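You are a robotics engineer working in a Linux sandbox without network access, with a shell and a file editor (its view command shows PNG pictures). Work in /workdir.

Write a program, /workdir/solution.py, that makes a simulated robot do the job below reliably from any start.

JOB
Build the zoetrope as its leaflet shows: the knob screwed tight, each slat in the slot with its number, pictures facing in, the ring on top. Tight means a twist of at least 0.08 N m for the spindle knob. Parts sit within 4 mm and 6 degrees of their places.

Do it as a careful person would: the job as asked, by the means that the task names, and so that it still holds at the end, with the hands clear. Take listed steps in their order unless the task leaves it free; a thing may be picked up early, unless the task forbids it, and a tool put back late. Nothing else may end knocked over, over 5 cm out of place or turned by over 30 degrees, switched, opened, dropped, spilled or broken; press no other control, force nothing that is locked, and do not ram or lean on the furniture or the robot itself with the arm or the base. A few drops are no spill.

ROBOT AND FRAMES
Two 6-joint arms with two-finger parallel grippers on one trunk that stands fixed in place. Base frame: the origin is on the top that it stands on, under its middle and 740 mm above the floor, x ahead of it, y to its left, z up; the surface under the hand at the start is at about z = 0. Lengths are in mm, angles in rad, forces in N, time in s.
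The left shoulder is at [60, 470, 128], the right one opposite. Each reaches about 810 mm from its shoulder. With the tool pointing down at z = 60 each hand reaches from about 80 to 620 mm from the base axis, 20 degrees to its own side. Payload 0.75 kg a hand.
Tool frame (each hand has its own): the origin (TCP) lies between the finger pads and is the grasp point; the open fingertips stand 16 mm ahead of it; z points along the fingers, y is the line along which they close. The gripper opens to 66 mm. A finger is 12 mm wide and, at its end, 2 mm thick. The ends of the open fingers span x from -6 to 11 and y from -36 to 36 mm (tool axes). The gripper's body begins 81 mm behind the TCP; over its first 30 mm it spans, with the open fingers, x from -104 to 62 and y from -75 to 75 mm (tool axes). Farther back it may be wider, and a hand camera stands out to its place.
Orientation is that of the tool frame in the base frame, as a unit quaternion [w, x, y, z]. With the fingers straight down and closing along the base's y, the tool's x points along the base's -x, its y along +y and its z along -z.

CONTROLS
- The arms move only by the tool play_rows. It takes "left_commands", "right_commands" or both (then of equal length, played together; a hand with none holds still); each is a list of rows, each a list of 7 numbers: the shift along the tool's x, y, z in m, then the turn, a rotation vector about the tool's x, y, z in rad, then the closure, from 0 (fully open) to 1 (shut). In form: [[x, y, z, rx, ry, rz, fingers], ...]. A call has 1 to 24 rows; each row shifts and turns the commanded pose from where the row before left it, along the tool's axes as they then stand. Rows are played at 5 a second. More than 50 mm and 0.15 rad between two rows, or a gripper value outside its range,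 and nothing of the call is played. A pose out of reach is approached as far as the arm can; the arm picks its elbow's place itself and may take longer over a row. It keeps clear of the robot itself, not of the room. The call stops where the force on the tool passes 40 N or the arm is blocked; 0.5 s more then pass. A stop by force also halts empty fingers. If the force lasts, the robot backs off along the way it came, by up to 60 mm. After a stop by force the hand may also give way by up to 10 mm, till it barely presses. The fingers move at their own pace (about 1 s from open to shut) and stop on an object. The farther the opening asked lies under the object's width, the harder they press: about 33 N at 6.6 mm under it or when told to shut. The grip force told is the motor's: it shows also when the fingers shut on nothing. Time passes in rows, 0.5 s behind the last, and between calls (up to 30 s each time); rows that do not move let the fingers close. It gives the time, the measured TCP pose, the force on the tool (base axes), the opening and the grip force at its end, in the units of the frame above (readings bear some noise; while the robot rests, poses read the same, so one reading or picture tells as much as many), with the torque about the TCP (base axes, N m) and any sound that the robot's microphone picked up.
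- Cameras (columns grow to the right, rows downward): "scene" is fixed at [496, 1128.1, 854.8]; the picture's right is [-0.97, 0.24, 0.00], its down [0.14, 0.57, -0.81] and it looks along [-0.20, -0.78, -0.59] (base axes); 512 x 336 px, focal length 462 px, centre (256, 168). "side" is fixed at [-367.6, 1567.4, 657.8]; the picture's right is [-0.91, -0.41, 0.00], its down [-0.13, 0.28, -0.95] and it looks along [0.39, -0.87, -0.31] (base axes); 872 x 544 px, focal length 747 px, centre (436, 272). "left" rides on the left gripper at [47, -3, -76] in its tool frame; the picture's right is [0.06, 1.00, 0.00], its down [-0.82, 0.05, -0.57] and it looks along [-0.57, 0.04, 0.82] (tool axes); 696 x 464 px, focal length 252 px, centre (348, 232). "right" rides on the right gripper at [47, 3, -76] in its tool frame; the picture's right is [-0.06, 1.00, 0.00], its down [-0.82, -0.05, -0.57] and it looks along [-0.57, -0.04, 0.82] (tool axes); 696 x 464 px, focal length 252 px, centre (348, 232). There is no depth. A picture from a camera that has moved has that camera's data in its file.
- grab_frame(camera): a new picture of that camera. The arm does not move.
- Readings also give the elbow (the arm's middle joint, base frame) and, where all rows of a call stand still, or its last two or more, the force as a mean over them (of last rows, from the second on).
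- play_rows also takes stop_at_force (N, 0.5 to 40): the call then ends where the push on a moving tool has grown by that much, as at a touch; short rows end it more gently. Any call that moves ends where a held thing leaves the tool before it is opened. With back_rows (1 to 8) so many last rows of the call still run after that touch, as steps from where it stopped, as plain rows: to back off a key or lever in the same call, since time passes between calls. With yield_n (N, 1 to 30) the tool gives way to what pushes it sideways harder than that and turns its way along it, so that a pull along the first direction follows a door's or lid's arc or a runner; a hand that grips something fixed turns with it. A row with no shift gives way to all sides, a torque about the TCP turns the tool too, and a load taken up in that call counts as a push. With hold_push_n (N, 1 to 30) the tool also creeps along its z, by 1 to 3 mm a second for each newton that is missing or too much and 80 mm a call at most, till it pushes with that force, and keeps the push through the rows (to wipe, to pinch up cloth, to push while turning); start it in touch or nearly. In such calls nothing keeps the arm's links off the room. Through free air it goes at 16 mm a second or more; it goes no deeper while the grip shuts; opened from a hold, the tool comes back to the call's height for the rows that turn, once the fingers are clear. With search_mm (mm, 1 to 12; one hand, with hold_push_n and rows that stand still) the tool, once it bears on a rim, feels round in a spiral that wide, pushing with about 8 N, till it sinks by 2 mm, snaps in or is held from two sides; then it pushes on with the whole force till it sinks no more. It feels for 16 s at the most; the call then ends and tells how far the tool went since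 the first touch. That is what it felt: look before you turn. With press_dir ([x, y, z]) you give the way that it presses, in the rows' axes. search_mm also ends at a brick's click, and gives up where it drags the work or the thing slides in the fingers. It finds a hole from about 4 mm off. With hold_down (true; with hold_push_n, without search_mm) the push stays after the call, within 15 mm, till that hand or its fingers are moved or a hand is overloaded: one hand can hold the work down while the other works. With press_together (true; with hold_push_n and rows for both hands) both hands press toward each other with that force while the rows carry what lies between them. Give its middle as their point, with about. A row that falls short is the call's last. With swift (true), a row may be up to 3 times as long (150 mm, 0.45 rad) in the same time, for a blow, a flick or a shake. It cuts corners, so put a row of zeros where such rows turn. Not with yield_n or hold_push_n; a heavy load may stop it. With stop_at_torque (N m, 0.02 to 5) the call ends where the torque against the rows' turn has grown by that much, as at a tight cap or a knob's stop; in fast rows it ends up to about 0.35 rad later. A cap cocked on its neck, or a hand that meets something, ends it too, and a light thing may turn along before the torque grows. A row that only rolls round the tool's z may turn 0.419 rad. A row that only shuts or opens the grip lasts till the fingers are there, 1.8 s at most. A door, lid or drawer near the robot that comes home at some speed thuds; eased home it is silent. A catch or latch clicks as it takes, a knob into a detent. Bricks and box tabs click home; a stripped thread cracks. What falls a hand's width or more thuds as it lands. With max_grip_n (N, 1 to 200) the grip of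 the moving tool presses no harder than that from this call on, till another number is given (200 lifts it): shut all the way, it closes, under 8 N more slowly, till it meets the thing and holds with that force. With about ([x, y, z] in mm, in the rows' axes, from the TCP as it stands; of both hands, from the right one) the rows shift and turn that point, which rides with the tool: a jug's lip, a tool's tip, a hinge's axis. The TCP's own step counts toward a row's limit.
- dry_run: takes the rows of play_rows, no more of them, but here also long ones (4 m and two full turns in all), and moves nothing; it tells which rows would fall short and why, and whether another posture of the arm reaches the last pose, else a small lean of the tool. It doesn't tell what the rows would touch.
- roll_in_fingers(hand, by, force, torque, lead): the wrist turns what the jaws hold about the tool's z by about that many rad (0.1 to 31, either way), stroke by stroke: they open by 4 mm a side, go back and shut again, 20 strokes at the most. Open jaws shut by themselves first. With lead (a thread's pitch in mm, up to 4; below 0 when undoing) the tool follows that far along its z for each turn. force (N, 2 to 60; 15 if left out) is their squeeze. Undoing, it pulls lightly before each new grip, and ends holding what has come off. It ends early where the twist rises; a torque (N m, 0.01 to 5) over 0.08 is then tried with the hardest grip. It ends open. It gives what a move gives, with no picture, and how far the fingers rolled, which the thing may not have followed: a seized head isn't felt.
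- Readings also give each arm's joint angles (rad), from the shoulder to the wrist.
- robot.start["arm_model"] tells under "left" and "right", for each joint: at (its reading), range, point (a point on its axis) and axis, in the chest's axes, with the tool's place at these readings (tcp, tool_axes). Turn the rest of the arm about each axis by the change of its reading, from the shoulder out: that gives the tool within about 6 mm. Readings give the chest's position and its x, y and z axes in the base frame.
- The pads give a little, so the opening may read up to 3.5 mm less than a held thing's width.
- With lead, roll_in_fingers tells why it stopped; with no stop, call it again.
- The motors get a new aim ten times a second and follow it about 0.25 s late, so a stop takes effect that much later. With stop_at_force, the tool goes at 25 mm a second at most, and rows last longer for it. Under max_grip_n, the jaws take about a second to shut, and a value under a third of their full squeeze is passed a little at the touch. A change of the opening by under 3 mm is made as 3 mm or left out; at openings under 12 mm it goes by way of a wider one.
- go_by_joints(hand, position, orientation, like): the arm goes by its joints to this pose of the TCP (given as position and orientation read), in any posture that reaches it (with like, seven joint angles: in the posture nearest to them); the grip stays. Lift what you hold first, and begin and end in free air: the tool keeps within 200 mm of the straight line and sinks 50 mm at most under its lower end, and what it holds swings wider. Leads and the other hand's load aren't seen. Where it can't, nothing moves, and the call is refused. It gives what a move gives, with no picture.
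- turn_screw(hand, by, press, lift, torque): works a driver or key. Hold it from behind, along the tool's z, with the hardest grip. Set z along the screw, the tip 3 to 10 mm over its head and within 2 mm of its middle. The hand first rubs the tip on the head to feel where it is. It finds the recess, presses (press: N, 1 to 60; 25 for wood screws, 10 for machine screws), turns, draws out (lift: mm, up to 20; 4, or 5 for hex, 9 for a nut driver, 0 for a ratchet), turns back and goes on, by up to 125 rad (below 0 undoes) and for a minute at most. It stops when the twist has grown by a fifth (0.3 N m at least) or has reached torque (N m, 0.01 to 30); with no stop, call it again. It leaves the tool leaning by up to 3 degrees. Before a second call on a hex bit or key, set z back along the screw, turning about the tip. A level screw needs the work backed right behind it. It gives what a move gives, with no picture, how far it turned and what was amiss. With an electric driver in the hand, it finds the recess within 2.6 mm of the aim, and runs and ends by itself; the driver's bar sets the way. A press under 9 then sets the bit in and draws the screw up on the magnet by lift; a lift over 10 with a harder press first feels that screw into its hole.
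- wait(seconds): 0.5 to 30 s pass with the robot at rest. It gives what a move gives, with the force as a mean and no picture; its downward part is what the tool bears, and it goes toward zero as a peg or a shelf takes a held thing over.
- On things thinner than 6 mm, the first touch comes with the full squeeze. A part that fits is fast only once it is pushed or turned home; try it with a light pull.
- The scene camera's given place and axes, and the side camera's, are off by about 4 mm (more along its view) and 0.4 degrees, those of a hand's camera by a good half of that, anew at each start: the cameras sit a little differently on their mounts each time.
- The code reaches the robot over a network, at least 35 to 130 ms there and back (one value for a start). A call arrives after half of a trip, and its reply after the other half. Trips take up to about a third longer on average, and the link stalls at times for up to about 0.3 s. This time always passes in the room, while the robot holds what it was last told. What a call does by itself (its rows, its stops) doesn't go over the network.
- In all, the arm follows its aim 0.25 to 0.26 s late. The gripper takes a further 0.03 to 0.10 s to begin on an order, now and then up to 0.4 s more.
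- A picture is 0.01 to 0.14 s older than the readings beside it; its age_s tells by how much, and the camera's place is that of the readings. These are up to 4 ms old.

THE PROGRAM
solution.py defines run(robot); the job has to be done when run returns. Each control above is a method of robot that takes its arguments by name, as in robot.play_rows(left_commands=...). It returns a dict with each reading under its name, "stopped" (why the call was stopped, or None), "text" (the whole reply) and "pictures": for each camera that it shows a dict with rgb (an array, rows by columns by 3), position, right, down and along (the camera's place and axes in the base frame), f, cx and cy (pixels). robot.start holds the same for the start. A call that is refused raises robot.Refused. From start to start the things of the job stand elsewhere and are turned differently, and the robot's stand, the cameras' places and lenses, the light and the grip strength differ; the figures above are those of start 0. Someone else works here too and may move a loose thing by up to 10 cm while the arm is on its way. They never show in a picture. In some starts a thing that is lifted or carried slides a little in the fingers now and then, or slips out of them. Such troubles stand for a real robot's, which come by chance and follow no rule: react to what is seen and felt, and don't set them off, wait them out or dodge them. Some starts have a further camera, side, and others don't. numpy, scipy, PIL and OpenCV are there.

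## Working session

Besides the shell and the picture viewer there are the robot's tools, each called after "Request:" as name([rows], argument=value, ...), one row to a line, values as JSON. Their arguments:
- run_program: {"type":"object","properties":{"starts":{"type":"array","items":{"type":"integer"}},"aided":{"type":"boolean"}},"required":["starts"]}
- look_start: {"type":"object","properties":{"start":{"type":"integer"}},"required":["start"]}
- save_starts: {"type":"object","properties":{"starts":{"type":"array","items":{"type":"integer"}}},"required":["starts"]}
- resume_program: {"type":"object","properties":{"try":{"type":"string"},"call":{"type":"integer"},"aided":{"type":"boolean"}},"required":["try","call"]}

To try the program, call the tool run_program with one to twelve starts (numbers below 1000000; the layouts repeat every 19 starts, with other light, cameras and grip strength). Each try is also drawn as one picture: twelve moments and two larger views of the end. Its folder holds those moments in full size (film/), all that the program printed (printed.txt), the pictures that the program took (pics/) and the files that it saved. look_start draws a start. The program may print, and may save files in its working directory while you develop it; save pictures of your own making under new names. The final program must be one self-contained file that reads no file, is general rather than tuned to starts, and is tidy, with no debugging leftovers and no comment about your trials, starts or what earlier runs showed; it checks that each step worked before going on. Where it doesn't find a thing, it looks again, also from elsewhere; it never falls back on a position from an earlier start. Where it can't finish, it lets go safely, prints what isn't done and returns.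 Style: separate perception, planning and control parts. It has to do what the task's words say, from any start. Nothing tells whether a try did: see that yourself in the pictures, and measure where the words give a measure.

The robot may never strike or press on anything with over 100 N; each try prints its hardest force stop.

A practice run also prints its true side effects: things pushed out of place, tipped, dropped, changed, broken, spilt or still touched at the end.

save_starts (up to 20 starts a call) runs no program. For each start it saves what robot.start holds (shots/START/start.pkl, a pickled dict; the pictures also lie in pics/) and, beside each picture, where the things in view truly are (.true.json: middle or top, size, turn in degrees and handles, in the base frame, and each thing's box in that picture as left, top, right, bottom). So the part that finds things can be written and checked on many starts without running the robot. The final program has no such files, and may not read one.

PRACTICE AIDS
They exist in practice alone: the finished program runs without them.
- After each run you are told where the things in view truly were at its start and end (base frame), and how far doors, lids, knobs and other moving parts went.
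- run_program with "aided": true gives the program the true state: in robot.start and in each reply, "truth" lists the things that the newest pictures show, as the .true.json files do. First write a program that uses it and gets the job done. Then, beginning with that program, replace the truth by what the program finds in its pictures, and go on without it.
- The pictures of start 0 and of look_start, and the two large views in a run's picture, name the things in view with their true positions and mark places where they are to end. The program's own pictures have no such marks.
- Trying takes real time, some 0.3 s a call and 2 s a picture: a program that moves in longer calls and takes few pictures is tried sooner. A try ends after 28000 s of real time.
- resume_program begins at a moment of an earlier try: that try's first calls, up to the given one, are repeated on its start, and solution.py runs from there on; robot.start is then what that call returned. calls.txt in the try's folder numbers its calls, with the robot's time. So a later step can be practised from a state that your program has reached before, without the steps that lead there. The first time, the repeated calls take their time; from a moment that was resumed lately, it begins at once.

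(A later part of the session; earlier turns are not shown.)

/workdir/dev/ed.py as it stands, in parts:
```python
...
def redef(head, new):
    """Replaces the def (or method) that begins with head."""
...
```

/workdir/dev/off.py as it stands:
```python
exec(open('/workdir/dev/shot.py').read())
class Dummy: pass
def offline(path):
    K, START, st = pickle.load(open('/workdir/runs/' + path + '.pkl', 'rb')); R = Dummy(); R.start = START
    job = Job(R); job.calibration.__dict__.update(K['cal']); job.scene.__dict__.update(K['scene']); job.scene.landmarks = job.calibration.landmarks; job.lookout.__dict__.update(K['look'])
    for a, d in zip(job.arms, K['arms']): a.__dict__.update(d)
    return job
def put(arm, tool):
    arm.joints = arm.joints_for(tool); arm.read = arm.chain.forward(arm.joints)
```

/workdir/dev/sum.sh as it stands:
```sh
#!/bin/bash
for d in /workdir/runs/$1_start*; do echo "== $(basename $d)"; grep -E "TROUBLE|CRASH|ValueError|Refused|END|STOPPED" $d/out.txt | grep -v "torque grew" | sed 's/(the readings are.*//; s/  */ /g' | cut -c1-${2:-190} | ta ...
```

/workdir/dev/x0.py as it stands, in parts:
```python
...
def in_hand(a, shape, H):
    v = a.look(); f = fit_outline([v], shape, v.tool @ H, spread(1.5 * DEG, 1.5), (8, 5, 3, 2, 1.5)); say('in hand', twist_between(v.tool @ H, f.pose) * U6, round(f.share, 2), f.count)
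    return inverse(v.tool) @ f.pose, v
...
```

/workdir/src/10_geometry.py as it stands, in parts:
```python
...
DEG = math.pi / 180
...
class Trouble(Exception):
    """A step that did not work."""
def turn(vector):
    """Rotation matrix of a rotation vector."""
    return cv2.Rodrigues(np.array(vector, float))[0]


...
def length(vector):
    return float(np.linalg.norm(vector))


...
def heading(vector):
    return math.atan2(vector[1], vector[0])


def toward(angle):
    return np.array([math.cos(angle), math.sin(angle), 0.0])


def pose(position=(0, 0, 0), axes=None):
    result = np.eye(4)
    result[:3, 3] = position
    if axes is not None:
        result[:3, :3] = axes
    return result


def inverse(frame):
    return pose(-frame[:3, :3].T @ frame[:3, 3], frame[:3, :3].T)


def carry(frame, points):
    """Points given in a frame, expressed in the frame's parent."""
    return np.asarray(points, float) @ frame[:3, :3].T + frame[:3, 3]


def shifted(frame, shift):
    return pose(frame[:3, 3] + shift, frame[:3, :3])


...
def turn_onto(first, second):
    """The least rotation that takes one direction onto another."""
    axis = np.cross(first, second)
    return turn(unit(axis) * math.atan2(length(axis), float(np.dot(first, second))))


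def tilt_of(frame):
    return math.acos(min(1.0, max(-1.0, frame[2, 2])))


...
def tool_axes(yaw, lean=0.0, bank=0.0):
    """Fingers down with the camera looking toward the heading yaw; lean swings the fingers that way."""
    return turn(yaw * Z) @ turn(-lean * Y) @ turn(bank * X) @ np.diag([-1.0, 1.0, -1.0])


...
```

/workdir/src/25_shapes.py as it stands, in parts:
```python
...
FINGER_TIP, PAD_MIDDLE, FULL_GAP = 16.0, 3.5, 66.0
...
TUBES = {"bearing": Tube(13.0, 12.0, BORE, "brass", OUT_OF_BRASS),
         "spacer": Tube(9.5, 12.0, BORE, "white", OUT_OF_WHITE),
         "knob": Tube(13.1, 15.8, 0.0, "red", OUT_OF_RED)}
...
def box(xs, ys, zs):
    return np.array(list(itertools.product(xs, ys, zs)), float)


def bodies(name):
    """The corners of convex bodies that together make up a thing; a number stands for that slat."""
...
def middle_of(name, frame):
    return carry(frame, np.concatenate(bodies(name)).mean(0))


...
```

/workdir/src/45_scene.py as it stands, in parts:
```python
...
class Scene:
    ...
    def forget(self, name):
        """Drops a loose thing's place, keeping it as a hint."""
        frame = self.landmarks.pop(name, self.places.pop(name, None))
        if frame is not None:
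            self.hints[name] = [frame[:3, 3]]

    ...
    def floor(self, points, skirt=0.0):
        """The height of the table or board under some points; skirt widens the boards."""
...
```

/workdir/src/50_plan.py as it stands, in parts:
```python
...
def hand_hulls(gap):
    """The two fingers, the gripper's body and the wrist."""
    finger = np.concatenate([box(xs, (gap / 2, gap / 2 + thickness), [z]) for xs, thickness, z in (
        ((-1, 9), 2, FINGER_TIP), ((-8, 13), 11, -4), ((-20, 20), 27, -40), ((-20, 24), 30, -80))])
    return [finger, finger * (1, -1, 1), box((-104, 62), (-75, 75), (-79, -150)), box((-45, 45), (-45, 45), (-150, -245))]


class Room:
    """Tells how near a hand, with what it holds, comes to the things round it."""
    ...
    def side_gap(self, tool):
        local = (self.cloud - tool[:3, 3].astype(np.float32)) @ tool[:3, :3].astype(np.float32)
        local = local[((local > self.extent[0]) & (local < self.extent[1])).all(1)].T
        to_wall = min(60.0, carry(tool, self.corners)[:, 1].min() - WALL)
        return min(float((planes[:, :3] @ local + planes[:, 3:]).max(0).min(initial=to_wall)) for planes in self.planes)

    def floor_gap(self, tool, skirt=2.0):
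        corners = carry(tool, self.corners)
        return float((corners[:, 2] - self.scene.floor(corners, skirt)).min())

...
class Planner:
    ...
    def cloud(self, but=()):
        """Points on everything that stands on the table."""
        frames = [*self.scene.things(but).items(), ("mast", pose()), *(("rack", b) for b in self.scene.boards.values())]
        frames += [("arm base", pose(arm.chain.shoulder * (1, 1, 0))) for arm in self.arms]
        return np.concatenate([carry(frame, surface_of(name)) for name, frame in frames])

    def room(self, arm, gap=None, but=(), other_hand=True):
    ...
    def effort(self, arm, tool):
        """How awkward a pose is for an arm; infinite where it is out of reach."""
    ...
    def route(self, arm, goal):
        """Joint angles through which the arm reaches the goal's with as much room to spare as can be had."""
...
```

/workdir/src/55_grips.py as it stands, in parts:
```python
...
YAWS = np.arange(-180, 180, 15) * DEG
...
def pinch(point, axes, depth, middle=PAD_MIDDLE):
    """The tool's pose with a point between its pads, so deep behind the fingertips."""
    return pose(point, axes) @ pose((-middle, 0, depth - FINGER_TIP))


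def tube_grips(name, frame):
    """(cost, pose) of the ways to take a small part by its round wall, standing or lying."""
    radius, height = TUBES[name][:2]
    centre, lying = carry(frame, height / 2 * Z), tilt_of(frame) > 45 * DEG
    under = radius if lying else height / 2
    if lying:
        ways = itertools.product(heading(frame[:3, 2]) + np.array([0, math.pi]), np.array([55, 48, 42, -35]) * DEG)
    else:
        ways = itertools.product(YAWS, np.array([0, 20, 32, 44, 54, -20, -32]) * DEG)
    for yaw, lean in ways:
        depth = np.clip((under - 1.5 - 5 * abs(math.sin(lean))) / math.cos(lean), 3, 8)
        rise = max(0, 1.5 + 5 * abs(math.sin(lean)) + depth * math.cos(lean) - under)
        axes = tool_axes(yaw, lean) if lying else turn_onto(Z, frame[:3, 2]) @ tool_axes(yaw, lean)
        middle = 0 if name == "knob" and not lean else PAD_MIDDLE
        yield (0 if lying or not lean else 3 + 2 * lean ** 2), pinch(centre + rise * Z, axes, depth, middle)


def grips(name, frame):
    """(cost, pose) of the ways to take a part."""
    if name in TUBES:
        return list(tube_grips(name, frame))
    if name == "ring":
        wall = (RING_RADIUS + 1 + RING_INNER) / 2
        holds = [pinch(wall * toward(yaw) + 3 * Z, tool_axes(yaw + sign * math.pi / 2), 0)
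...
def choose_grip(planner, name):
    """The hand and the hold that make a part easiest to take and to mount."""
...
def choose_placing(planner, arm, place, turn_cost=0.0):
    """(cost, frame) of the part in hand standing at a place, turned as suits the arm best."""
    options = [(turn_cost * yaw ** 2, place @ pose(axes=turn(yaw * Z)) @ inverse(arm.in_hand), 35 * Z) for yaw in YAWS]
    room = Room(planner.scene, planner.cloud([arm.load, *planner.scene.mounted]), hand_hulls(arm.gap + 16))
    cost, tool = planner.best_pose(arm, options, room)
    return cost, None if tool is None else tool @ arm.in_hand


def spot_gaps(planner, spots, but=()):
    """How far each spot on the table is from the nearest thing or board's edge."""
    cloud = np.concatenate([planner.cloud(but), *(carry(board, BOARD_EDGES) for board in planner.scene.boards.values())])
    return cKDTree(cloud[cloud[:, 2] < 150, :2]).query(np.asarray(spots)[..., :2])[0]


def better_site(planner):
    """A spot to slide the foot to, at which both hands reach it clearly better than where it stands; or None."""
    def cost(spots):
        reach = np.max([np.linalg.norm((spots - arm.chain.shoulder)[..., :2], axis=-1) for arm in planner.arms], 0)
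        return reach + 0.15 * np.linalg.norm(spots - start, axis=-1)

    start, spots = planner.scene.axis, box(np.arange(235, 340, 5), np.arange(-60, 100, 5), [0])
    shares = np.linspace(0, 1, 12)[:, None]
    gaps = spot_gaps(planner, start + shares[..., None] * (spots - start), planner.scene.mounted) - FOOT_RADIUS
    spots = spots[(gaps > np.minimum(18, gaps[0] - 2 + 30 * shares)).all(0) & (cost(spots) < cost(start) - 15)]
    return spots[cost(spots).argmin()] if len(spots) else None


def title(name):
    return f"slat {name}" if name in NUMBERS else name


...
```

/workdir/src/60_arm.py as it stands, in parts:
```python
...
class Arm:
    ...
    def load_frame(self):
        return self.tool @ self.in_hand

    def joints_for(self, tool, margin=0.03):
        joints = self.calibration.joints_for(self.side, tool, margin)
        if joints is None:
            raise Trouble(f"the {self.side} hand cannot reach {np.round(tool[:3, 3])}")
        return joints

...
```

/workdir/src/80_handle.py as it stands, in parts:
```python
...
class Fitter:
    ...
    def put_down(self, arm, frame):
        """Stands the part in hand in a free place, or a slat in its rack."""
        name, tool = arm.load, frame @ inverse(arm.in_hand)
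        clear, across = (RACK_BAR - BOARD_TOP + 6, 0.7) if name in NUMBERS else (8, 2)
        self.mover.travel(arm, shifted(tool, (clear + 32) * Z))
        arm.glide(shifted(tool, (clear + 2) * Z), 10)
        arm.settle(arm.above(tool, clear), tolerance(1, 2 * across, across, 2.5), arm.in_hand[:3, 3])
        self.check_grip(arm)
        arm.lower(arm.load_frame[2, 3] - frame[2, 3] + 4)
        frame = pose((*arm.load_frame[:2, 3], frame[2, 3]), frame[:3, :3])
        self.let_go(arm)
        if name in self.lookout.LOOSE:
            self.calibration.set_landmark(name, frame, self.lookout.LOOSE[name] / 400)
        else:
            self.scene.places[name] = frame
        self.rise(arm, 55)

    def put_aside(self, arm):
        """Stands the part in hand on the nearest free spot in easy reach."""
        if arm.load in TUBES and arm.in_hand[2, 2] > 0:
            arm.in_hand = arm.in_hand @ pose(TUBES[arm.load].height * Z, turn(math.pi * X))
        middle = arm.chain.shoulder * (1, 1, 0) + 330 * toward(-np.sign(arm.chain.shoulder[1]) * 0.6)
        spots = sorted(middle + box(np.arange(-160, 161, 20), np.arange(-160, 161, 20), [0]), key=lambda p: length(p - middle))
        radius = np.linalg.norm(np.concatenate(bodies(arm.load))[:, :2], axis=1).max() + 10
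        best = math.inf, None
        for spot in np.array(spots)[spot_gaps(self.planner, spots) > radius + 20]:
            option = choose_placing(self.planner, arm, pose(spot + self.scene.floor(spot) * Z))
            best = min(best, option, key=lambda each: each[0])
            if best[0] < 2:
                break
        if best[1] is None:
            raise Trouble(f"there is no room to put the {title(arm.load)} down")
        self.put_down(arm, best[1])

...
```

Request:
run_program(starts=[59,64,70,72,60,74], aided=true)

```text
start 59: the program ran to its end; ended at 244 s after 157 calls; force stops 0; side effects: zo spacer is still touched; picture: runs/024_start59/film.png
truly, at the start (base frame, mm): zoetrope foot middle [324.0, 34.0, 47.0], turned -92.0 degrees; brass bearing middle [198.0, 327.0, 6.0], turned 94.0 degrees; slotted disc middle [228.0, 207.0, 21.0], turned 83.0 degrees; white spacer middle [208.0, 412.0, 9.0], turned 89.0 degrees; picture slat middle [498.0, -254.0, 52.0], turned -90.0 degrees; picture slat middle [485.0, 373.0, 52.0], turned -85.0 degrees; picture slat middle [499.0, -416.0, 52.0], turned -90.0 degrees; picture slat middle [498.0, 211.0, 52.0], turned -85.0 degrees; picture slat middle [475.0, 480.0, 52.0], turned -85.0 degrees; picture slat middle [497.0, -200.0, 52.0], turned -90.0 degrees; picture slat middle [489.0, 319.0, 52.0], turned -85.0 degrees; picture slat middle [499.0, -362.0, 52.0], turned -90.0 degrees; picture slat middle [480.0, 427.0, 52.0], turned -85.0 degrees; picture slat middle [497.0, -147.0, 52.0], turned -90.0 degrees; picture slat middle [498.0, -308.0, 52.0], turned -90.0 degrees; picture slat middle [494.0, 265.0, 52.0], turned -85.0 degrees
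truly, at the end (base frame, mm): zoetrope foot middle [227.0, -3.0, 47.0], turned -90.0 degrees; brass bearing middle [227.0, -3.0, 42.0], turned 52.0 degrees; slotted disc middle [227.0, -3.0, 61.0], turned 114.0 degrees; white spacer middle [301.0, 340.0, 247.0], turned 75.0 degrees; picture slat middle [498.0, -254.0, 52.0], turned -90.0 degrees; picture slat middle [484.0, 373.0, 52.0], turned -85.0 degrees; picture slat middle [499.0, -416.0, 52.0], turned -90.0 degrees; picture slat middle [498.0, 211.0, 52.0], turned -85.0 degrees; picture slat middle [475.0, 480.0, 52.0], turned -85.0 degrees; picture slat middle [497.0, -200.0, 52.0], turned -90.0 degrees; picture slat middle [489.0, 319.0, 52.0], turned -85.0 degrees; picture slat middle [499.0, -362.0, 52.0], turned -90.0 degrees; picture slat middle [480.0, 426.0, 52.0], turned -85.0 degrees; picture slat middle [497.0, -147.0, 52.0], turned -90.0 degrees; picture slat middle [498.0, -308.0, 52.0], turned -90.0 degrees; picture slat middle [494.0, 265.0, 52.0], turned -85.0 degrees
Stopped: there is no room to put the spacer down. Not done: spacer, knob, slat 1, slat 2, slat 3, slat 4, slat 5, slat 6, slat 7, slat 8, slat 9, slat 10, slat 11, slat 12, ring.

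start 64: the program ran to its end; ended at 250 s after 159 calls; force stops 0; side effects: zo spacer is still touched; picture: runs/024_start64/film.png
truly, at the start (base frame, mm): zoetrope foot middle [336.0, 24.0, 47.0], turned -82.0 degrees; brass bearing middle [292.0, 444.0, 15.0], turned -152.0 degrees; slotted disc middle [330.0, 267.0, 22.0], turned -89.0 degrees; white spacer middle [205.0, 411.0, 9.0], turned 89.0 degrees; picture slat middle [511.0, -244.0, 52.0], turned -90.0 degrees; picture slat middle [479.0, 366.0, 52.0], turned -89.0 degrees; picture slat middle [511.0, -406.0, 52.0], turned -90.0 degrees; picture slat middle [481.0, 204.0, 52.0], turned -89.0 degrees; picture slat middle [477.0, 474.0, 52.0], turned -89.0 degrees; picture slat middle [511.0, -190.0, 52.0], turned -90.0 degrees; picture slat middle [480.0, 312.0, 52.0], turned -89.0 degrees; picture slat middle [511.0, -352.0, 52.0], turned -90.0 degrees; picture slat middle [478.0, 420.0, 52.0], turned -89.0 degrees; picture slat middle [511.0, -136.0, 52.0], turned -90.0 degrees; picture slat middle [511.0, -298.0, 52.0], turned -90.0 degrees; picture slat middle [480.0, 258.0, 52.0], turned -89.0 degrees
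truly, at the end (base frame, mm): zoetrope foot middle [277.0, -1.0, 47.0], turned -84.0 degrees; brass bearing middle [277.0, -1.0, 42.0], turned 143.0 degrees; slotted disc middle [278.0, -1.0, 61.0], turned 116.0 degrees; white spacer middle [300.0, 340.0, 248.0], turned 75.0 degrees; picture slat middle [511.0, -244.0, 52.0], turned -90.0 degrees; picture slat middle [479.0, 367.0, 52.0], turned -89.0 degrees; picture slat middle [511.0, -406.0, 52.0], turned -90.0 degrees; picture slat middle [481.0, 205.0, 52.0], turned -89.0 degrees; picture slat middle [477.0, 475.0, 52.0], turned -89.0 degrees; picture slat middle [511.0, -190.0, 52.0], turned -90.0 degrees; picture slat middle [479.0, 313.0, 52.0], turned -89.0 degrees; picture slat middle [511.0, -352.0, 52.0], turned -90.0 degrees; picture slat middle [478.0, 421.0, 52.0], turned -89.0 degrees; picture slat middle [511.0, -136.0, 52.0], turned -90.0 degrees; picture slat middle [511.0, -298.0, 52.0], turned -90.0 degrees; picture slat middle [480.0, 259.0, 52.0], turned -89.0 degrees
Stopped: there is no room to put the spacer down. Not done: spacer, knob, slat 1, slat 2, slat 3, slat 4, slat 5, slat 6, slat 7, slat 8, slat 9, slat 10, slat 11, slat 12, ring.

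start 70: the program ran to its end; ended at 247 s after 155 calls; force stops 0; side effects: zo spacer is still touched; picture: runs/024_start70/film.png
truly, at the start (base frame, mm): zoetrope foot middle [307.0, 90.0, 47.0], turned -74.0 degrees; brass bearing middle [241.0, 526.0, 15.0], turned -160.0 degrees; slotted disc middle [284.0, 321.0, 22.0], turned -88.0 degrees; white spacer middle [163.0, 242.0, 9.0], turned 102.0 degrees; picture slat middle [452.0, -171.0, 52.0], turned -90.0 degrees; picture slat middle [431.0, 422.0, 52.0], turned -88.0 degrees; picture slat middle [451.0, -333.0, 52.0], turned -90.0 degrees; picture slat middle [436.0, 260.0, 52.0], turned -88.0 degrees; picture slat middle [427.0, 530.0, 52.0], turned -88.0 degrees; picture slat middle [453.0, -117.0, 52.0], turned -90.0 degrees; picture slat middle [432.0, 368.0, 52.0], turned -88.0 degrees; picture slat middle [451.0, -279.0, 52.0], turned -90.0 degrees; picture slat middle [429.0, 476.0, 52.0], turned -88.0 degrees; picture slat middle [453.0, -63.0, 52.0], turned -90.0 degrees; picture slat middle [452.0, -225.0, 52.0], turned -90.0 degrees; picture slat middle [434.0, 314.0, 52.0], turned -88.0 degrees
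truly, at the end (base frame, mm): zoetrope foot middle [237.0, 51.0, 47.0], turned -73.0 degrees; brass bearing middle [237.0, 51.0, 42.0], turned 125.0 degrees; slotted disc middle [237.0, 51.0, 61.0], turned 143.0 degrees; white spacer middle [295.0, 341.0, 250.0], turned 7.0 degrees; picture slat middle [452.0, -171.0, 52.0], turned -90.0 degrees; picture slat middle [431.0, 422.0, 52.0], turned -88.0 degrees; picture slat middle [451.0, -333.0, 52.0], turned -90.0 degrees; picture slat middle [436.0, 260.0, 52.0], turned -88.0 degrees; picture slat middle [427.0, 530.0, 52.0], turned -88.0 degrees; picture slat middle [453.0, -117.0, 52.0], turned -90.0 degrees; picture slat middle [432.0, 368.0, 52.0], turned -88.0 degrees; picture slat middle [451.0, -279.0, 52.0], turned -90.0 degrees; picture slat middle [429.0, 476.0, 52.0], turned -88.0 degrees; picture slat middle [453.0, -63.0, 52.0], turned -90.0 degrees; picture slat middle [452.0, -225.0, 52.0], turned -90.0 degrees; picture slat middle [434.0, 314.0, 52.0], turned -88.0 degrees
Stopped: there is no room to put the spacer down. Not done: spacer, knob, slat 1, slat 2, slat 3, slat 4, slat 5, slat 6, slat 7, slat 8, slat 9, slat 10, slat 11, slat 12, ring.

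start 72: the program ran to its end; ended at 629 s after 359 calls; force stops 0; side effects: studio towel was pushed out of place; picture: runs/024_start72/film.png
truly, at the start (base frame, mm): zoetrope foot middle [314.0, 6.0, 47.0], turned -117.0 degrees; brass bearing middle [428.0, 229.0, 15.0], turned -141.0 degrees; slotted disc middle [242.0, 399.0, 22.0], turned 92.0 degrees; white spacer middle [632.0, 456.0, 6.0], turned -130.0 degrees; picture slat middle [506.0, -249.0, 52.0], turned -92.0 degrees; picture slat middle [480.0, 352.0, 52.0], turned -96.0 degrees; picture slat middle [501.0, -411.0, 52.0], turned -92.0 degrees; picture slat middle [463.0, 191.0, 52.0], turned -96.0 degrees; picture slat middle [491.0, 460.0, 52.0], turned -96.0 degrees; picture slat middle [508.0, -195.0, 52.0], turned -92.0 degrees; picture slat middle [474.0, 299.0, 52.0], turned -96.0 degrees; picture slat middle [502.0, -357.0, 52.0], turned -92.0 degrees; picture slat middle [485.0, 406.0, 52.0], turned -96.0 degrees; picture slat middle [510.0, -141.0, 52.0], turned -92.0 degrees; picture slat middle [504.0, -303.0, 52.0], turned -92.0 degrees; picture slat middle [469.0, 245.0, 52.0], turned -96.0 degrees
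truly, at the end (base frame, mm): zoetrope foot middle [225.0, -3.0, 47.0], turned -114.0 degrees; brass bearing middle [225.0, -3.0, 42.0], turned 157.0 degrees; slotted disc middle [224.0, -3.0, 61.0], turned -2.0 degrees; white spacer middle [224.0, -3.0, 80.0], turned -118.0 degrees; picture slat middle [467.0, -247.0, 18.0], turned -91.0 degrees; picture slat middle [477.0, 352.0, 51.0], turned -96.0 degrees; picture slat middle [501.0, -411.0, 52.0], turned -92.0 degrees; picture slat middle [461.0, 192.0, 51.0], turned -96.0 degrees; picture slat middle [488.0, 460.0, 51.0], turned -96.0 degrees; picture slat middle [508.0, -195.0, 52.0], turned -92.0 degrees; picture slat middle [472.0, 299.0, 51.0], turned -96.0 degrees; picture slat middle [503.0, -357.0, 52.0], turned -92.0 degrees; picture slat middle [483.0, 406.0, 51.0], turned -96.0 degrees; picture slat middle [510.0, -141.0, 52.0], turned -92.0 degrees; picture slat middle [505.0, -303.0, 52.0], turned -92.0 degrees; picture slat middle [466.0, 245.0, 51.0], turned -96.0 degrees
Stopped: the left hand has no free way. Not done: slat 1, slat 2, slat 3, slat 4, slat 5, slat 6, slat 7, slat 8, slat 9, slat 10, slat 11, slat 12, ring.

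start 60: the program ran to its end; ended at 951 s after 600 calls; force stops 0; side effects: none; picture: runs/024_start60/film.png
truly, at the start (base frame, mm): zoetrope foot middle [240.0, 34.0, 47.0], turned -98.0 degrees; brass bearing middle [500.0, 504.0, 6.0], turned 149.0 degrees; slotted disc middle [137.0, 232.0, 20.0], turned 20.0 degrees; white spacer middle [227.0, 457.0, 15.0], turned -41.0 degrees; picture slat middle [397.0, -253.0, 52.0], turned -88.0 degrees; picture slat middle [411.0, 366.0, 52.0], turned -90.0 degrees; picture slat middle [403.0, -415.0, 52.0], turned -88.0 degrees; picture slat middle [411.0, 204.0, 52.0], turned -90.0 degrees; picture slat middle [411.0, 474.0, 52.0], turned -90.0 degrees; picture slat middle [395.0, -199.0, 52.0], turned -88.0 degrees; picture slat middle [411.0, 312.0, 52.0], turned -90.0 degrees; picture slat middle [401.0, -361.0, 52.0], turned -88.0 degrees; picture slat middle [411.0, 420.0, 52.0], turned -90.0 degrees; picture slat middle [393.0, -145.0, 52.0], turned -88.0 degrees; picture slat middle [399.0, -307.0, 52.0], turned -88.0 degrees; picture slat middle [411.0, 258.0, 52.0], turned -90.0 degrees
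truly, at the end (base frame, mm): zoetrope foot middle [231.0, 4.0, 47.0], turned -104.0 degrees; brass bearing middle [231.0, 4.0, 42.0], turned 130.0 degrees; slotted disc middle [231.0, 4.0, 61.0], turned 87.0 degrees; white spacer middle [231.0, 4.0, 80.0], turned 87.0 degrees; picture slat middle [174.0, 41.0, 95.0], turned 57.0 degrees; picture slat middle [200.0, 65.0, 95.0], turned 27.0 degrees; picture slat middle [234.0, 70.0, 95.0], turned -3.0 degrees; picture slat middle [268.0, 61.0, 95.0], turned -33.0 degrees; picture slat middle [291.0, 34.0, 95.0], turned -63.0 degrees; picture slat middle [298.0, 1.0, 95.0], turned -93.0 degrees; picture slat middle [287.0, -32.0, 95.0], turned -123.0 degrees; picture slat middle [261.0, -55.0, 95.0], turned -153.0 degrees; picture slat middle [227.0, -64.0, 95.0], turned 177.0 degrees; picture slat middle [195.0, -52.0, 95.0], turned 147.0 degrees; picture slat middle [170.0, -27.0, 95.0], turned 117.0 degrees; picture slat middle [163.0, 7.0, 95.0], turned 87.0 degrees
The zoetrope is built.

start 74: the program ran to its end; ended at 1118 s after 678 calls; force stops 0; side effects: none; picture: runs/024_start74/film.png
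truly, at the start (base frame, mm): zoetrope foot middle [335.0, 10.0, 47.0], turned -98.0 degrees; brass bearing middle [360.0, 519.0, 6.0], turned -85.0 degrees; slotted disc middle [265.0, 235.0, 22.0], turned -171.0 degrees; white spacer middle [191.0, 411.0, 6.0], turned 121.0 degrees; picture slat middle [501.0, -251.0, 52.0], turned -94.0 degrees; picture slat middle [511.0, 366.0, 52.0], turned -90.0 degrees; picture slat middle [491.0, -413.0, 52.0], turned -94.0 degrees; picture slat middle [511.0, 204.0, 52.0], turned -90.0 degrees; picture slat middle [511.0, 474.0, 52.0], turned -90.0 degrees; picture slat middle [504.0, -197.0, 52.0], turned -94.0 degrees; picture slat middle [511.0, 312.0, 52.0], turned -90.0 degrees; picture slat middle [494.0, -359.0, 52.0], turned -94.0 degrees; picture slat middle [511.0, 420.0, 52.0], turned -90.0 degrees; picture slat middle [508.0, -143.0, 52.0], turned -94.0 degrees; picture slat middle [497.0, -305.0, 52.0], turned -94.0 degrees; picture slat middle [511.0, 258.0, 52.0], turned -90.0 degrees
truly, at the end (base frame, mm): zoetrope foot middle [235.0, 2.0, 47.0], turned -121.0 degrees; brass bearing middle [236.0, 1.0, 42.0], turned 165.0 degrees; slotted disc middle [235.0, 2.0, 61.0], turned 93.0 degrees; white spacer middle [235.0, 2.0, 80.0], turned -70.0 degrees; picture slat middle [174.0, 32.0, 95.0], turned 63.0 degrees; picture slat middle [198.0, 58.0, 95.0], turned 33.0 degrees; picture slat middle [231.0, 69.0, 95.0], turned 3.0 degrees; picture slat middle [265.0, 62.0, 95.0], turned -27.0 degrees; picture slat middle [292.0, 39.0, 95.0], turned -57.0 degrees; picture slat middle [302.0, 5.0, 95.0], turned -87.0 degrees; picture slat middle [295.0, -28.0, 95.0], turned -117.0 degrees; picture slat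 middle [271.0, -54.0, 95.0], turned -147.0 degrees; picture slat middle [239.0, -65.0, 95.0], turned -177.0 degrees; picture slat middle [205.0, -58.0, 95.0], turned 153.0 degrees; picture slat middle [179.0, -35.0, 95.0], turned 123.0 degrees; picture slat middle [169.0, -2.0, 95.0], turned 93.0 degrees
The zoetrope is built.
```

```bash
cd /workdir && dev/sum.sh 024 200 12; grep -n "slip_on spacer" -A12 runs/024_start59/out.txt | cut -c1-220 | head -20; echo; grep -n "slip_on spacer" -A32 runs/024_start72/out.txt | cut -c1-220 | head -60
```

```text
== 024_start59
 156 239 TROUBLE put_aside there is no room to put the spacer down
 156 239 TROUBLE put_aside there is no room to put the spacer down
 156 239 TROUBLE put_aside there is no room to put the spacer down
 156 239 TROUBLE put_aside there is no room to put the spacer down
 156 239 TROUBLE put_aside there is no room to put the spacer down
 156 239 TROUBLE put_aside there is no room to put the spacer down
 157 244 END ['foot', 'bearing', 'disc'] cpu 36
== 024_start60
 600 951 END ['foot', 'bearing', 'disc', 'spacer', 'knob', 1, 2, 3, 4, 5, 6, 7, 8, 9, 10, 11, 12, 'ring'] cpu 89
== 024_start64
 158 246 TROUBLE put_aside there is no room to put the spacer down
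 158 246 TROUBLE put_aside there is no room to put the spacer down
 158 246 TROUBLE put_aside there is no room to put the spacer down
 158 246 TROUBLE put_aside there is no room to put the spacer down
 158 246 TROUBLE put_aside there is no room to put the spacer down
 158 246 TROUBLE put_aside there is no room to put the spacer down
 159 250 END ['foot', 'bearing', 'disc'] cpu 32
== 024_start70
 154 242 TROUBLE put_aside there is no room to put the spacer down
 154 242 TROUBLE put_aside there is no room to put the spacer down
 154 242 TROUBLE put_aside there is no room to put the spacer down
 154 242 TROUBLE put_aside there is no room to put the spacer down
 154 242 TROUBLE put_aside there is no room to put the spacer down
 154 242 TROUBLE put_aside there is no room to put the spacer down
 155 247 END ['foot', 'bearing', 'disc'] cpu 33
== 024_start72
 198 320 TROUBLE check_seat the spacer does not sit in its place
 337 571 TROUBLE insert_slat the right hand cannot reach [278. 72. 166.]
 339 574 TROUBLE bring_slot_round the left hand has no free way
 341 587 TROUBLE bring_slot_round the left hand has no free way
 359 629 END ['foot', 'bearing', 'disc', 'spacer', 'knob'] cpu 104
== 024_start74
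 678 1118 END ['foot', 'bearing', 'disc', 'spacer', 'knob', 1, 2, 3, 4, 5, 6, 7, 8, 9, 10, 11, 12, 'ring'] cpu 103
103: 147   225  slip_on spacer
104- 147   225   pick spacer
105- 147   225    choose_grip spacer -> (L,[-5.9 -0.  14.5]^125.7>-180,41.00) tool [216.2 413.7  15.5]^35.0>-1
106- 151   233    refit v45 spacer -> True fit(0.84,78) d[ 0.   0.4 -0.6 -0.7  0.  -0.2] est [207.  413.8   9.3] ^89.7>-1 true [208.0, 412.0, 9.0] ^90>89.0
107- 155   237    close_on L -> True gap 16.6 off [-0.2  0.3  0.4 -0.6 -1.7  0.3]
108- 156   239   put_aside L
109- 156   239    TROUBLE put_aside there is no room to put the spacer down
110- 156   239  EXC Trouble('there is no room to put the spacer down') [('mount', 2589), ('mount', 2424), ('slip_on', 2166), ('pick_upright', 2117), ('put_aside', 2102)]
111: 156   239  slip_on spacer
112- 156   239   pick spacer
113- 156   239   put_aside L
114- 156   239    TROUBLE put_aside there is no room to put the spacer down
115- 156   239  EXC Trouble('there is no room to put the spacer down') [('mount', 2589), ('mount', 2424), ('slip_on', 2166), ('pick_upright', 2117), ('put_aside', 2102)]
116: 156   239  slip_on spacer
117- 156   239   pick spacer
118- 156   239   put_aside L
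119- 156   239    TROUBLE put_aside there is no room to put the spacer down
120- 156   239  EXC Trouble('there is no room to put the spacer down') [('mount', 2589), ('mount', 2424), ('slip_on', 2166), ('pick_upright', 2117), ('put_aside', 2102)]
121- 156   239  put_aside L
122- 156   239   TROUBLE put_aside there is no room to put the spacer down

105: 157   248  slip_on spacer
106- 157   248   pick spacer
107- 157   248    choose_grip spacer -> (L,[ 0.9 -3.4 17.5]^180.0>105,41.00) tool [636.3 455.9  17.5]^0.3>-75
108- 161   257    refit v45 spacer -> True fit(0.71,57) d[-0.  -0.2  0.   1.6 -0.5 -0.3] est [636.9 458.7   5.6] ^0.2>-0 true [632.0, 456.0, 6.0] ^0>-130.0
109- 168   265    close_on L -> True gap 17.2 off [-0.2 -0.3  0.1  2.  -0.2  3.6]
110- 172   274   check_load L -> v46 fit(0.81,52) d[-1.6 -0.4 -0.  -1.2  3.9 -0.7] slid [ 0.  -1.6 -0.   4.1 -0.2  0.6]est [232.1   3.8 113.6] ^1.8>0 true [227.0, 4.0, 114.0] ^1>-134.0
111- 172   274   confirm_base L v46
112- 172   274    sight v46 disc -> False fit(0.67,182) d[-0.1  0.1  0.  -3.7 -3.6  0.1]
113- 174   292    sight v47 disc -> True fit(0.80,400) d[ 0.1  0.   0.  -0.6  0.5  0.9] m2 est [230.5  -1.2  61.2] ^0.2>-143 true [226.0, -1.0, 61.0] ^0>127.0
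114- 184   300   settle failed 10 [-0.2  0.1  0.3  0.1 -0.5  1.1]
115- 185   302   lower 17.0 went 17.1 [-0.5 -0.3 85.2] gap 17.1
116- 189   307  check_seat spacer
117- 190   307   sight v48 disc -> False fit(0.67,199) d[-0.2  0.  -0.  -0.6 -2.6  1.1]
118- 190   307   fit_at_seat v48 spacer -> fit(0.68,41) fit(0.68,41) d[ 0.3 -0.5 -0.  -0.5 -1.5  3.6] est [230.   -2.8  83.6] ^0.6>-0 true [226.0, -2.0, 85.0] ^6>-137.0
119- 194   315   sight v49 disc -> True fit(0.74,260) d[-0.   0.1  0.2 -0.5  0.3 -0.1] m1 est [230.1  -1.   61.1] ^0.1>-143 true [226.0, -1.0, 61.0] ^0>127.0
120- 194   315   fit_at_seat v49 spacer -> fit(0.81,56) fit(0.81,56) d[ 0.2 -0.8 -0.  -0.1 -0.9  4.2] est [229.9  -1.9  84.2] ^0.9>-0 true [226.0, -2.0, 85.0] ^6>-137.0
121- 196   317   sight v50 disc -> False fit(0.71,254) d[ 0.1 -0.1 -0.3  0.2 -0.3  0.2]
122- 196   317   fit_at_seat v50 spacer -> fit(0.79,54) fit(0.79,54) d[ 0.3 -0.6  0.   0.2 -1.5  3.9] est [230.2  -2.5  83.9] ^0.7>-0 true [226.0, -2.0, 85.0] ^6>-137.0
123- 198   320   sight v51 disc -> True fit(0.88,309) d[-0.1 -0.1 -0.1  0.1 -0.6  0.2] m3 est [230.2  -1.2  61.2] ^0.1>-143 true [226.0, -1.0, 61.0] ^0>127.0
124- 198   320   fit_at_seat v51 spacer -> fit(0.69,46) fit(0.69,46) d[ 0.2 -0.1 -0.  -0.6 -1.2  4.2] est [229.6  -2.4  84.2] ^0.2>-0 true [226.0, -2.0, 85.0] ^6>-137.0
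125- 198   320   TROUBLE check_seat the spacer does not sit in its place
126- 198   320  EXC Trouble('the spacer does not sit in its place') [('mount', 2589), ('mount', 2432), ('check_seat', 2203)]
127: 198   320  slip_on spacer
128- 198   320   pick spacer
129- 198   320    choose_grip spacer -> (R,[ 1.8  3.  17.5]^180.0>-120,41.00) tool [231.6   0.4  95.6]^0.0>60
130- 202   330    refit v52 spacer -> True fit(0.58,45) d[ 0.3 -0.3  0.   0.3  1.4  0.2] est [230.1  -1.2  84.2] ^0.4>-0 true [226.0, -2.0, 85.0] ^6>-137.0
131- 209   337    close_on R -> True gap 17.8 off [ 0.7 -0.8  0.4  1.2 -0.3  0.4]
132- 212   341   check_load R -> v53 fit(0.95,57) d[ 1.1 -0.7 -0.  -0.1  0.1 -2.8] slid [ 0.  -1.3  0.   0.   0.1  2.8]est [231.   -0.8 113.6] ^1.9>-0 true [227.0, -1.0, 113.0] ^3>-133.0
133- 212   341   confirm_base R v53
134- 212   341    sight v53 disc -> True fit(0.82,212) d[-0.2  0.1 -0.4 -0.4 -2.1 -0.6] m37 est [230.2  -1.6  61.2] ^0.1>-143 true [225.0, -3.0, 61.0] ^0>127.0
135- 217   346   lower 16.9 went 15.1 [-0.3 -1.3 86.9] gap 17.6
136- 221   351  check_seat spacer
137- 222   351   sight v54 disc -> True fit(0.79,238) d[-0.   0.1 -0.2 -0.3 -1.3  0.4] m5 est [230.   -2.7  61.3] ^0.1>-143 true [225.0, -3.0, 61.0] ^0>127.0
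138- 222   351   fit_at_seat v54 spacer -> fit(0.92,55) fit(0.92,55) d[ 0.   0.1  0.   0.1 -0.7  1. ] est [230.1  -3.4  81. ] ^0.1>0 true [225.0, -4.0, 80.0] ^0>-114.0
139- 222   351  KEPT knob
140- 222   351  start_knob 
141- 222   351   pick knob
142- 222   351    choose_grip knob -> (R,[ 0.  -0.  17.5]^180.0>-165,48.20) tool [ 287.1 -371.8   26.6]^0.7>15
143- 225   357    refit v55 knob -> True fit(0.81,50) d[-0.1  0.6 -0.  -1.9 -0.8 -0.2] est [ 285.2 -372.6   17. ] ^1.4>-0 
144- 230   362    close_on R -> True gap 25.2 off [ 0.1 -0.1 -0.  -1.6  0.3 -0.2]
145- 235   373   check_load R -> v56 fit(0.86,42) d[ 0.1 -0.3  0.  -0.6 -0.6 -0. ] slid [-0.1  0.3 -0.  -0.9  0.1  0. ]est [229.   -3.6 112.5] ^0.3>-159 
146- 235   373   confirm_base R v56
147- 235   373    sight v56 disc -> False fit(0.66,180) d[-0.1 -0.1 -0.  -1.4 -1.  -0.7]
148- 237   382    sight v57 disc -> True fit(0.75,357) d[ 0.2 -0.1 -0.2 -1.6  0.2 -0.4] m5 est [229.8  -2.5  61.3] ^0.1>-143 true [225.0, -3.0, 61.0] ^0>127.0
149- 247   391   settle failed 10 [-0.2  0.4 -0.1  0.3 -0.6  0. ]
150- 248   392   lower 13.1 went 7.3 [ 0.9  0.2 93.8] gap 25.2
151- 249   397   roll R 5.18 0.30 -> True j5 2.54 z 109.2 mz 0.07
152- 251   399   lower -6.0 went 0.1 [ 1.9  2.8 91.8] gap 25.2
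153- 252   399   lower 4.0 went -0.1 [ 2.   2.7 91.9] gap 25.2
154- 254   401  tighten_knob 
155- 255   405   roll R -5.09 -> True j5 -2.55 z 108.3 mz 0.00
156- 256   405   sight v58 disc -> False fit(0.69,202) d[ -0.1   0.1   0.7 -47.8  76.9  -0.3]
157- 262   416   roll R 5.10 0.22 -> True j5 2.55 z 103.5 mz 0.02
158- 264   421   roll R -5.10 -> True j5 -2.54 z 103.3 mz 0.03
159- 265   421   sight v59 disc -> False fit(0.71,200) d[ -0.2   0.    0.5 -47.5  76.5  -0.2]
```

View /workdir/runs/024_start72/film.png

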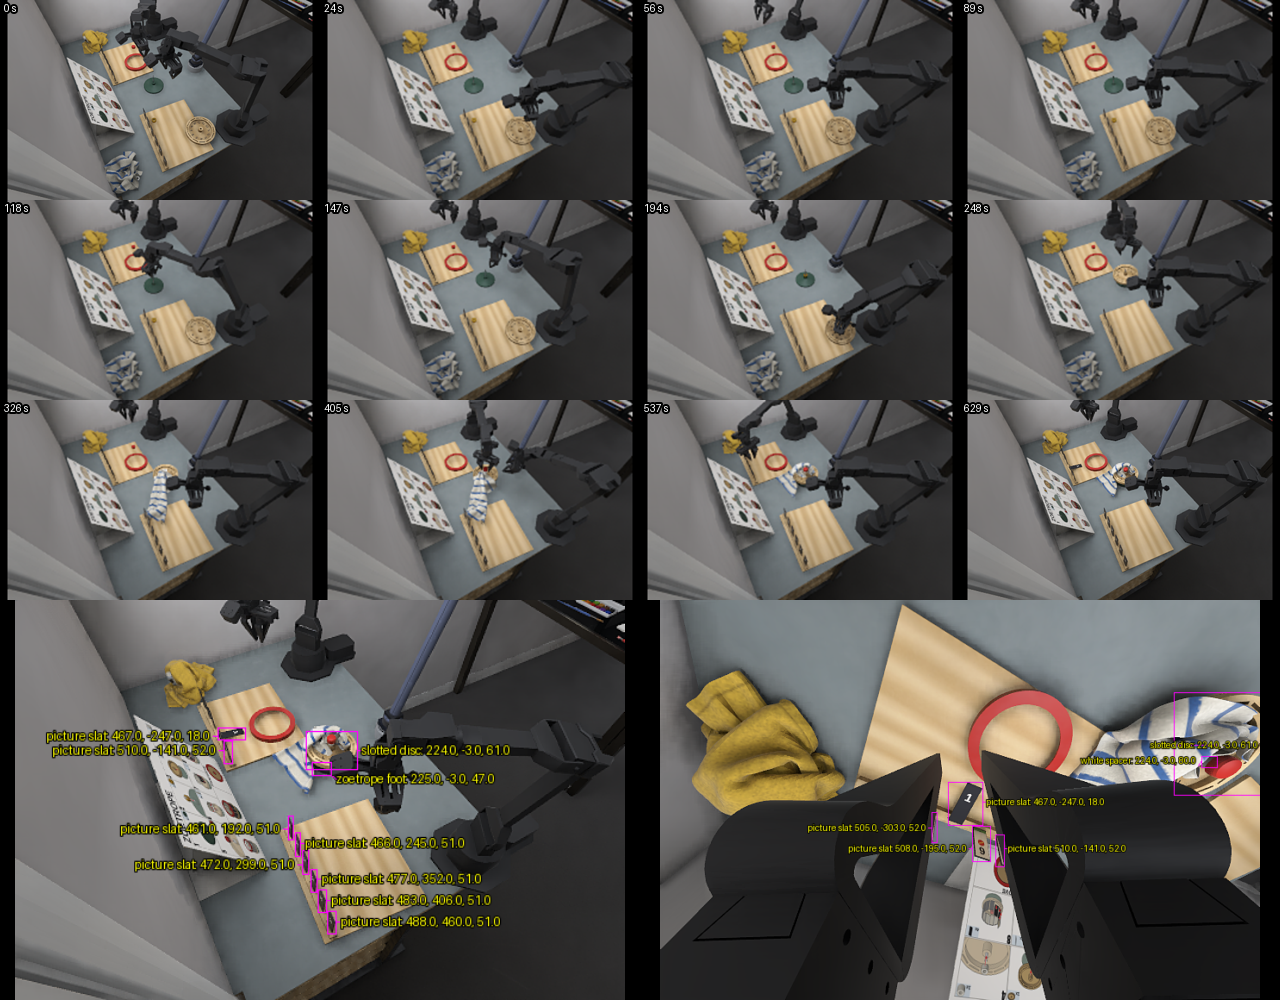

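```bash
cd /workdir
cat > tmp/a.py <<'E'
exec(open('dev/off.py').read())
job=offline('024_start59/k_end'); arm=job.arms[0]; P=job.planner
print(arm.load, arm.in_hand, arm.gap)
for spot in ([330,290,9],[300,300,9],[250,250,9],[350,350,9]):
    place=pose(spot); room=Room(P.scene,P.cloud([arm.load,*P.scene.mounted]),hand_hulls(arm.gap+16))
    out=[]
    for yaw in YAWS[::2]:
        tool=place@pose(axes=turn(yaw*Z))@inverse(arm.in_hand)
        out.append((round(yaw/DEG),round(room.floor_gap(tool),1),round(P.effort(arm,tool),1),round(room.side_gap(tool))))
    print(spot,out)
print(carry(tool,room.corners)[np.argsort(carry(tool,room.corners)[:,2])[:5]], room.corners[np.argsort(carry(tool,room.corners)[:,2])[:5]])
E
python tmp/a.py
```

```text
Traceback (most recent call last):
  File "/workdir/tmp/a.py", line 2, in <module>
    job=offline('024_start59/k_end'); arm=job.arms[0]; P=job.planner
  File "<string>", line 5, in offline
  File "/workdir/src/90_job.py", line 16, in __init__
    self.robot, self.mishaps, self.done = robot, (Trouble, robot.Refused, ValueError), []
                                                           ^^^^^^^^^^^^^
AttributeError: 'Dummy' object has no attribute 'Refused'
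```

```bash
cd /workdir && sed -i 's/^class Dummy: pass/class Dummy: Refused = KeyError/' dev/off.py && python tmp/a.py
```

```text
spacer [[-0.59 -0.   -0.81  7.68]
 [-0.    1.    0.   -0.  ]
 [ 0.81  0.   -0.59 13.14]
 [ 0.    0.    0.    1.  ]] 16.6
[330, 290, 9] [(-180, -2.7, np.float64(1.0), -13), (-150, -2.7, np.float64(1.0), -10), (-120, -2.7, np.float64(1.0), 9), (-90, -2.7, np.float64(1.3), 59), (-60, -2.7, np.float64(2.2), 36), (-30, -2.7, inf, 21), (0, -2.7, np.float64(1.8), 53), (30, -2.7, np.float64(1.1), 60), (60, -2.7, np.float64(0.9), 60), (90, -2.7, np.float64(0.9), 60), (120, -2.7, np.float64(1.0), 25), (150, -2.7, inf, -8)]
[300, 300, 9] [(-180, -2.7, np.float64(1.0), 4), (-150, -2.7, np.float64(1.0), 5), (-120, -2.7, np.float64(1.1), 23), (-90, -2.7, np.float64(1.4), 57), (-60, -2.7, np.float64(2.3), 18), (-30, -2.7, inf, -3), (0, -2.7, np.float64(1.7), 36), (30, -2.7, np.float64(1.1), 60), (60, -2.7, np.float64(1.0), 60), (90, -2.7, np.float64(0.9), 60), (120, -2.7, np.float64(1.0), 42), (150, -2.7, inf, 10)]
[250, 250, 9] [(-180, -2.7, np.float64(1.0), 34), (-150, -2.7, np.float64(1.0), 32), (-120, -2.7, np.float64(1.2), 58), (-90, -2.7, np.float64(1.7), 36), (-60, -2.7, inf, -7), (-30, -2.7, np.float64(2.6), 3), (0, -2.7, np.float64(1.4), 43), (30, -2.7, np.float64(1.0), 60), (60, -2.7, np.float64(0.9), 60), (90, -2.7, np.float64(1.0), 60), (120, -2.7, inf, 60), (150, -2.7, inf, 36)]
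[350, 350, 9] [(-180, -2.7, np.float64(1.1), -20), (-150, -2.7, np.float64(1.0), -24), (-120, -2.7, np.float64(1.0), -9), (-90, -2.7, np.float64(1.2), 38), (-60, -2.7, np.float64(1.7), 47), (-30, -2.7, inf, 11), (0, -2.7, np.float64(2.3), 26), (30, -2.7, np.float64(1.3), 60), (60, -2.7, np.float64(1.0), 60), (90, -2.7, np.float64(0.9), 56), (120, -2.7, np.float64(0.9), 2), (150, -2.7, inf, -22)]
[[339.52 334.92   6.26]
 [340.52 336.65   6.26]
 [356.82 364.89   6.26]
 [357.82 366.62   6.26]
 [351.73 367.82  14.35]] [[  9.   18.3  16. ]
 [  9.   16.3  16. ]
 [  9.  -16.3  16. ]
 [  9.  -18.3  16. ]
 [ -1.  -16.3  16. ]]
```

```bash
cd /workdir && python - <<'E'
import sys; sys.path.insert(0,'dev'); from ed import *
redef('def tube_grips(name, frame):','''
def tube_grips(name, frame):
    """(cost, pose) of the ways to take a small part by its round wall; a lying one so that it can be stood up."""
    def overreach(lean, depth, under):
        return max(0, 1.5 + 5 * abs(math.sin(lean)) + depth * math.cos(lean) - under)

    radius, height = TUBES[name][:2]
    centre, lying = middle_of(name, frame), tilt_of(frame) > 45 * DEG
    under = radius if lying else height / 2
    if lying:
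        ways = itertools.product(heading(frame[:3, 2]) + np.array([0, math.pi]), np.array([55, 48, 42, -35]) * DEG)
    else:
        ways = itertools.product(YAWS, np.array([0, 20, 32, 44, 54, -20, -32]) * DEG)
    for yaw, lean in ways:
        depth = np.clip((under - 1.5 - 5 * abs(math.sin(lean))) / math.cos(lean), 3, 8)
        point, axes = centre + overreach(lean, depth, under) * Z, tool_axes(yaw, lean)
        if lying:
            point -= overreach(math.pi / 2 - abs(lean), depth, height / 2) * np.sign(lean) * toward(yaw)
        else:
            axes = turn_onto(Z, frame[:3, 2]) @ axes
        middle = 0 if name == "knob" and not lean else PAD_MIDDLE
        yield (0 if lying or not lean else 3 + 2 * lean ** 2), pinch(point, axes, depth, middle)
''')
sub('''def better_site(planner):''','''def choose_spot(planner, arm):
    """The frame in which to stand the part in hand on the nearest free spot in easy reach."""
    middle = arm.chain.shoulder * (1, 1, 0) + 330 * toward(-np.sign(arm.chain.shoulder[1]) * 0.6)
    spots = sorted(middle + box(np.arange(-160, 161, 20), np.arange(-160, 161, 20), [0]), key=lambda p: length(p - middle))
    radius = np.linalg.norm(np.concatenate(bodies(arm.load))[:, :2], axis=1).max()
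    drop = max(0, 1 - carry(inverse(arm.in_hand), hand_hulls(arm.gap)[0])[:, 2].min())      # the fingers may stand out
    best = math.inf, None
    for spot in np.array(spots)[spot_gaps(planner, spots) > radius + 30]:
        option = choose_placing(planner, arm, pose(spot + (planner.scene.floor(spot) + drop) * Z))
        best = min(best, option, key=lambda each: each[0])
        if best[0] < 2:
            return best[1]
    if best[1] is None:
        raise Trouble(f"there is no room to put the {title(arm.load)} down")
    return best[1]


def better_site(planner):''')
redef('    def put_aside(self, arm):','''
    def put_aside(self, arm):
        if arm.load in TUBES and arm.in_hand[2, 2] > 0:
            arm.in_hand = arm.in_hand @ pose(TUBES[arm.load].height * Z, turn(math.pi * X))
        self.put_down(arm, choose_spot(self.planner, arm))
''')
sub('''        frame = pose((*arm.load_frame[:2, 3], frame[2, 3]), frame[:3, :3])
''','''        place = arm.load_frame[:3, 3]
        frame = pose((*place[:2], self.scene.floor(place)), frame[:3, :3])
''')
E
cat > tmp/a.py <<'E'
exec(open('dev/off.py').read())
import time
for r in (59,64,70):
    job=offline(f'024_start{r}/k_spacer'); P=job.planner; F=job.scene.frame('spacer')
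    arm,hold,gap=choose_grip(P,'spacer'); tool=F@hold; print(r,arm.side,gap,'lean',tilt_of(tool@pose(axes=np.diag([-1,1,-1])))/DEG, tool[:3,3]-middle_of('spacer',F))
    put(arm,shifted(tool,45*Z)); arm.gap=17; arm.load='spacer'; arm.in_hand=inverse(hold); job.scene.forget('spacer')
    if arm.in_hand[2,2]>0: arm.in_hand=arm.in_hand@pose(12*Z,turn(math.pi*X))
    t=time.time(); S=choose_spot(P,arm); T=S@inverse(arm.in_hand); print(S[:3,3],'tool z',T[:3,2],'joints',arm.joints_for(T),'t',time.time()-t)
    print('route',len(P.route(arm,arm.joints_for(shifted(T,40*Z)))), 'from',arm.joints)
E
python tmp/a.py
```

```text
59 left 41.0 lean 35.00000000000001 [11.64 -0.15  5.97]
[332.46 283.77   9.  ] tool z [ 0.21  0.78 -0.58] joints [ 0.99  0.54  1.81 -0.65  1.54  2.53] t 0.0819861888885498
route 2 from [0.21 0.   2.32 0.12 1.42 0.1 ]
64 left 41.0 lean 35.0 [11.64 -0.19  5.97]
[332.46 283.67   9.  ] tool z [ 0.21  0.78 -0.59] joints [ 1.    0.53  1.83 -0.64  1.5   2.56] t 0.08584141731262207
route 1 from [ 0.23 -0.02  2.35  0.12  1.39  0.13]
70 left 41.0 lean 55.00000000000001 [-9.25 -2.03  8.14]
[332.36 283.77   9.  ] tool z [-0.15  0.55 -0.82] joints [ 0.79  0.48  1.73 -0.29  1.48 -0.46] t 0.1028749942779541
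route 3 from [ 1.81  0.12  2.38 -0.86  1.32  2.51]
```

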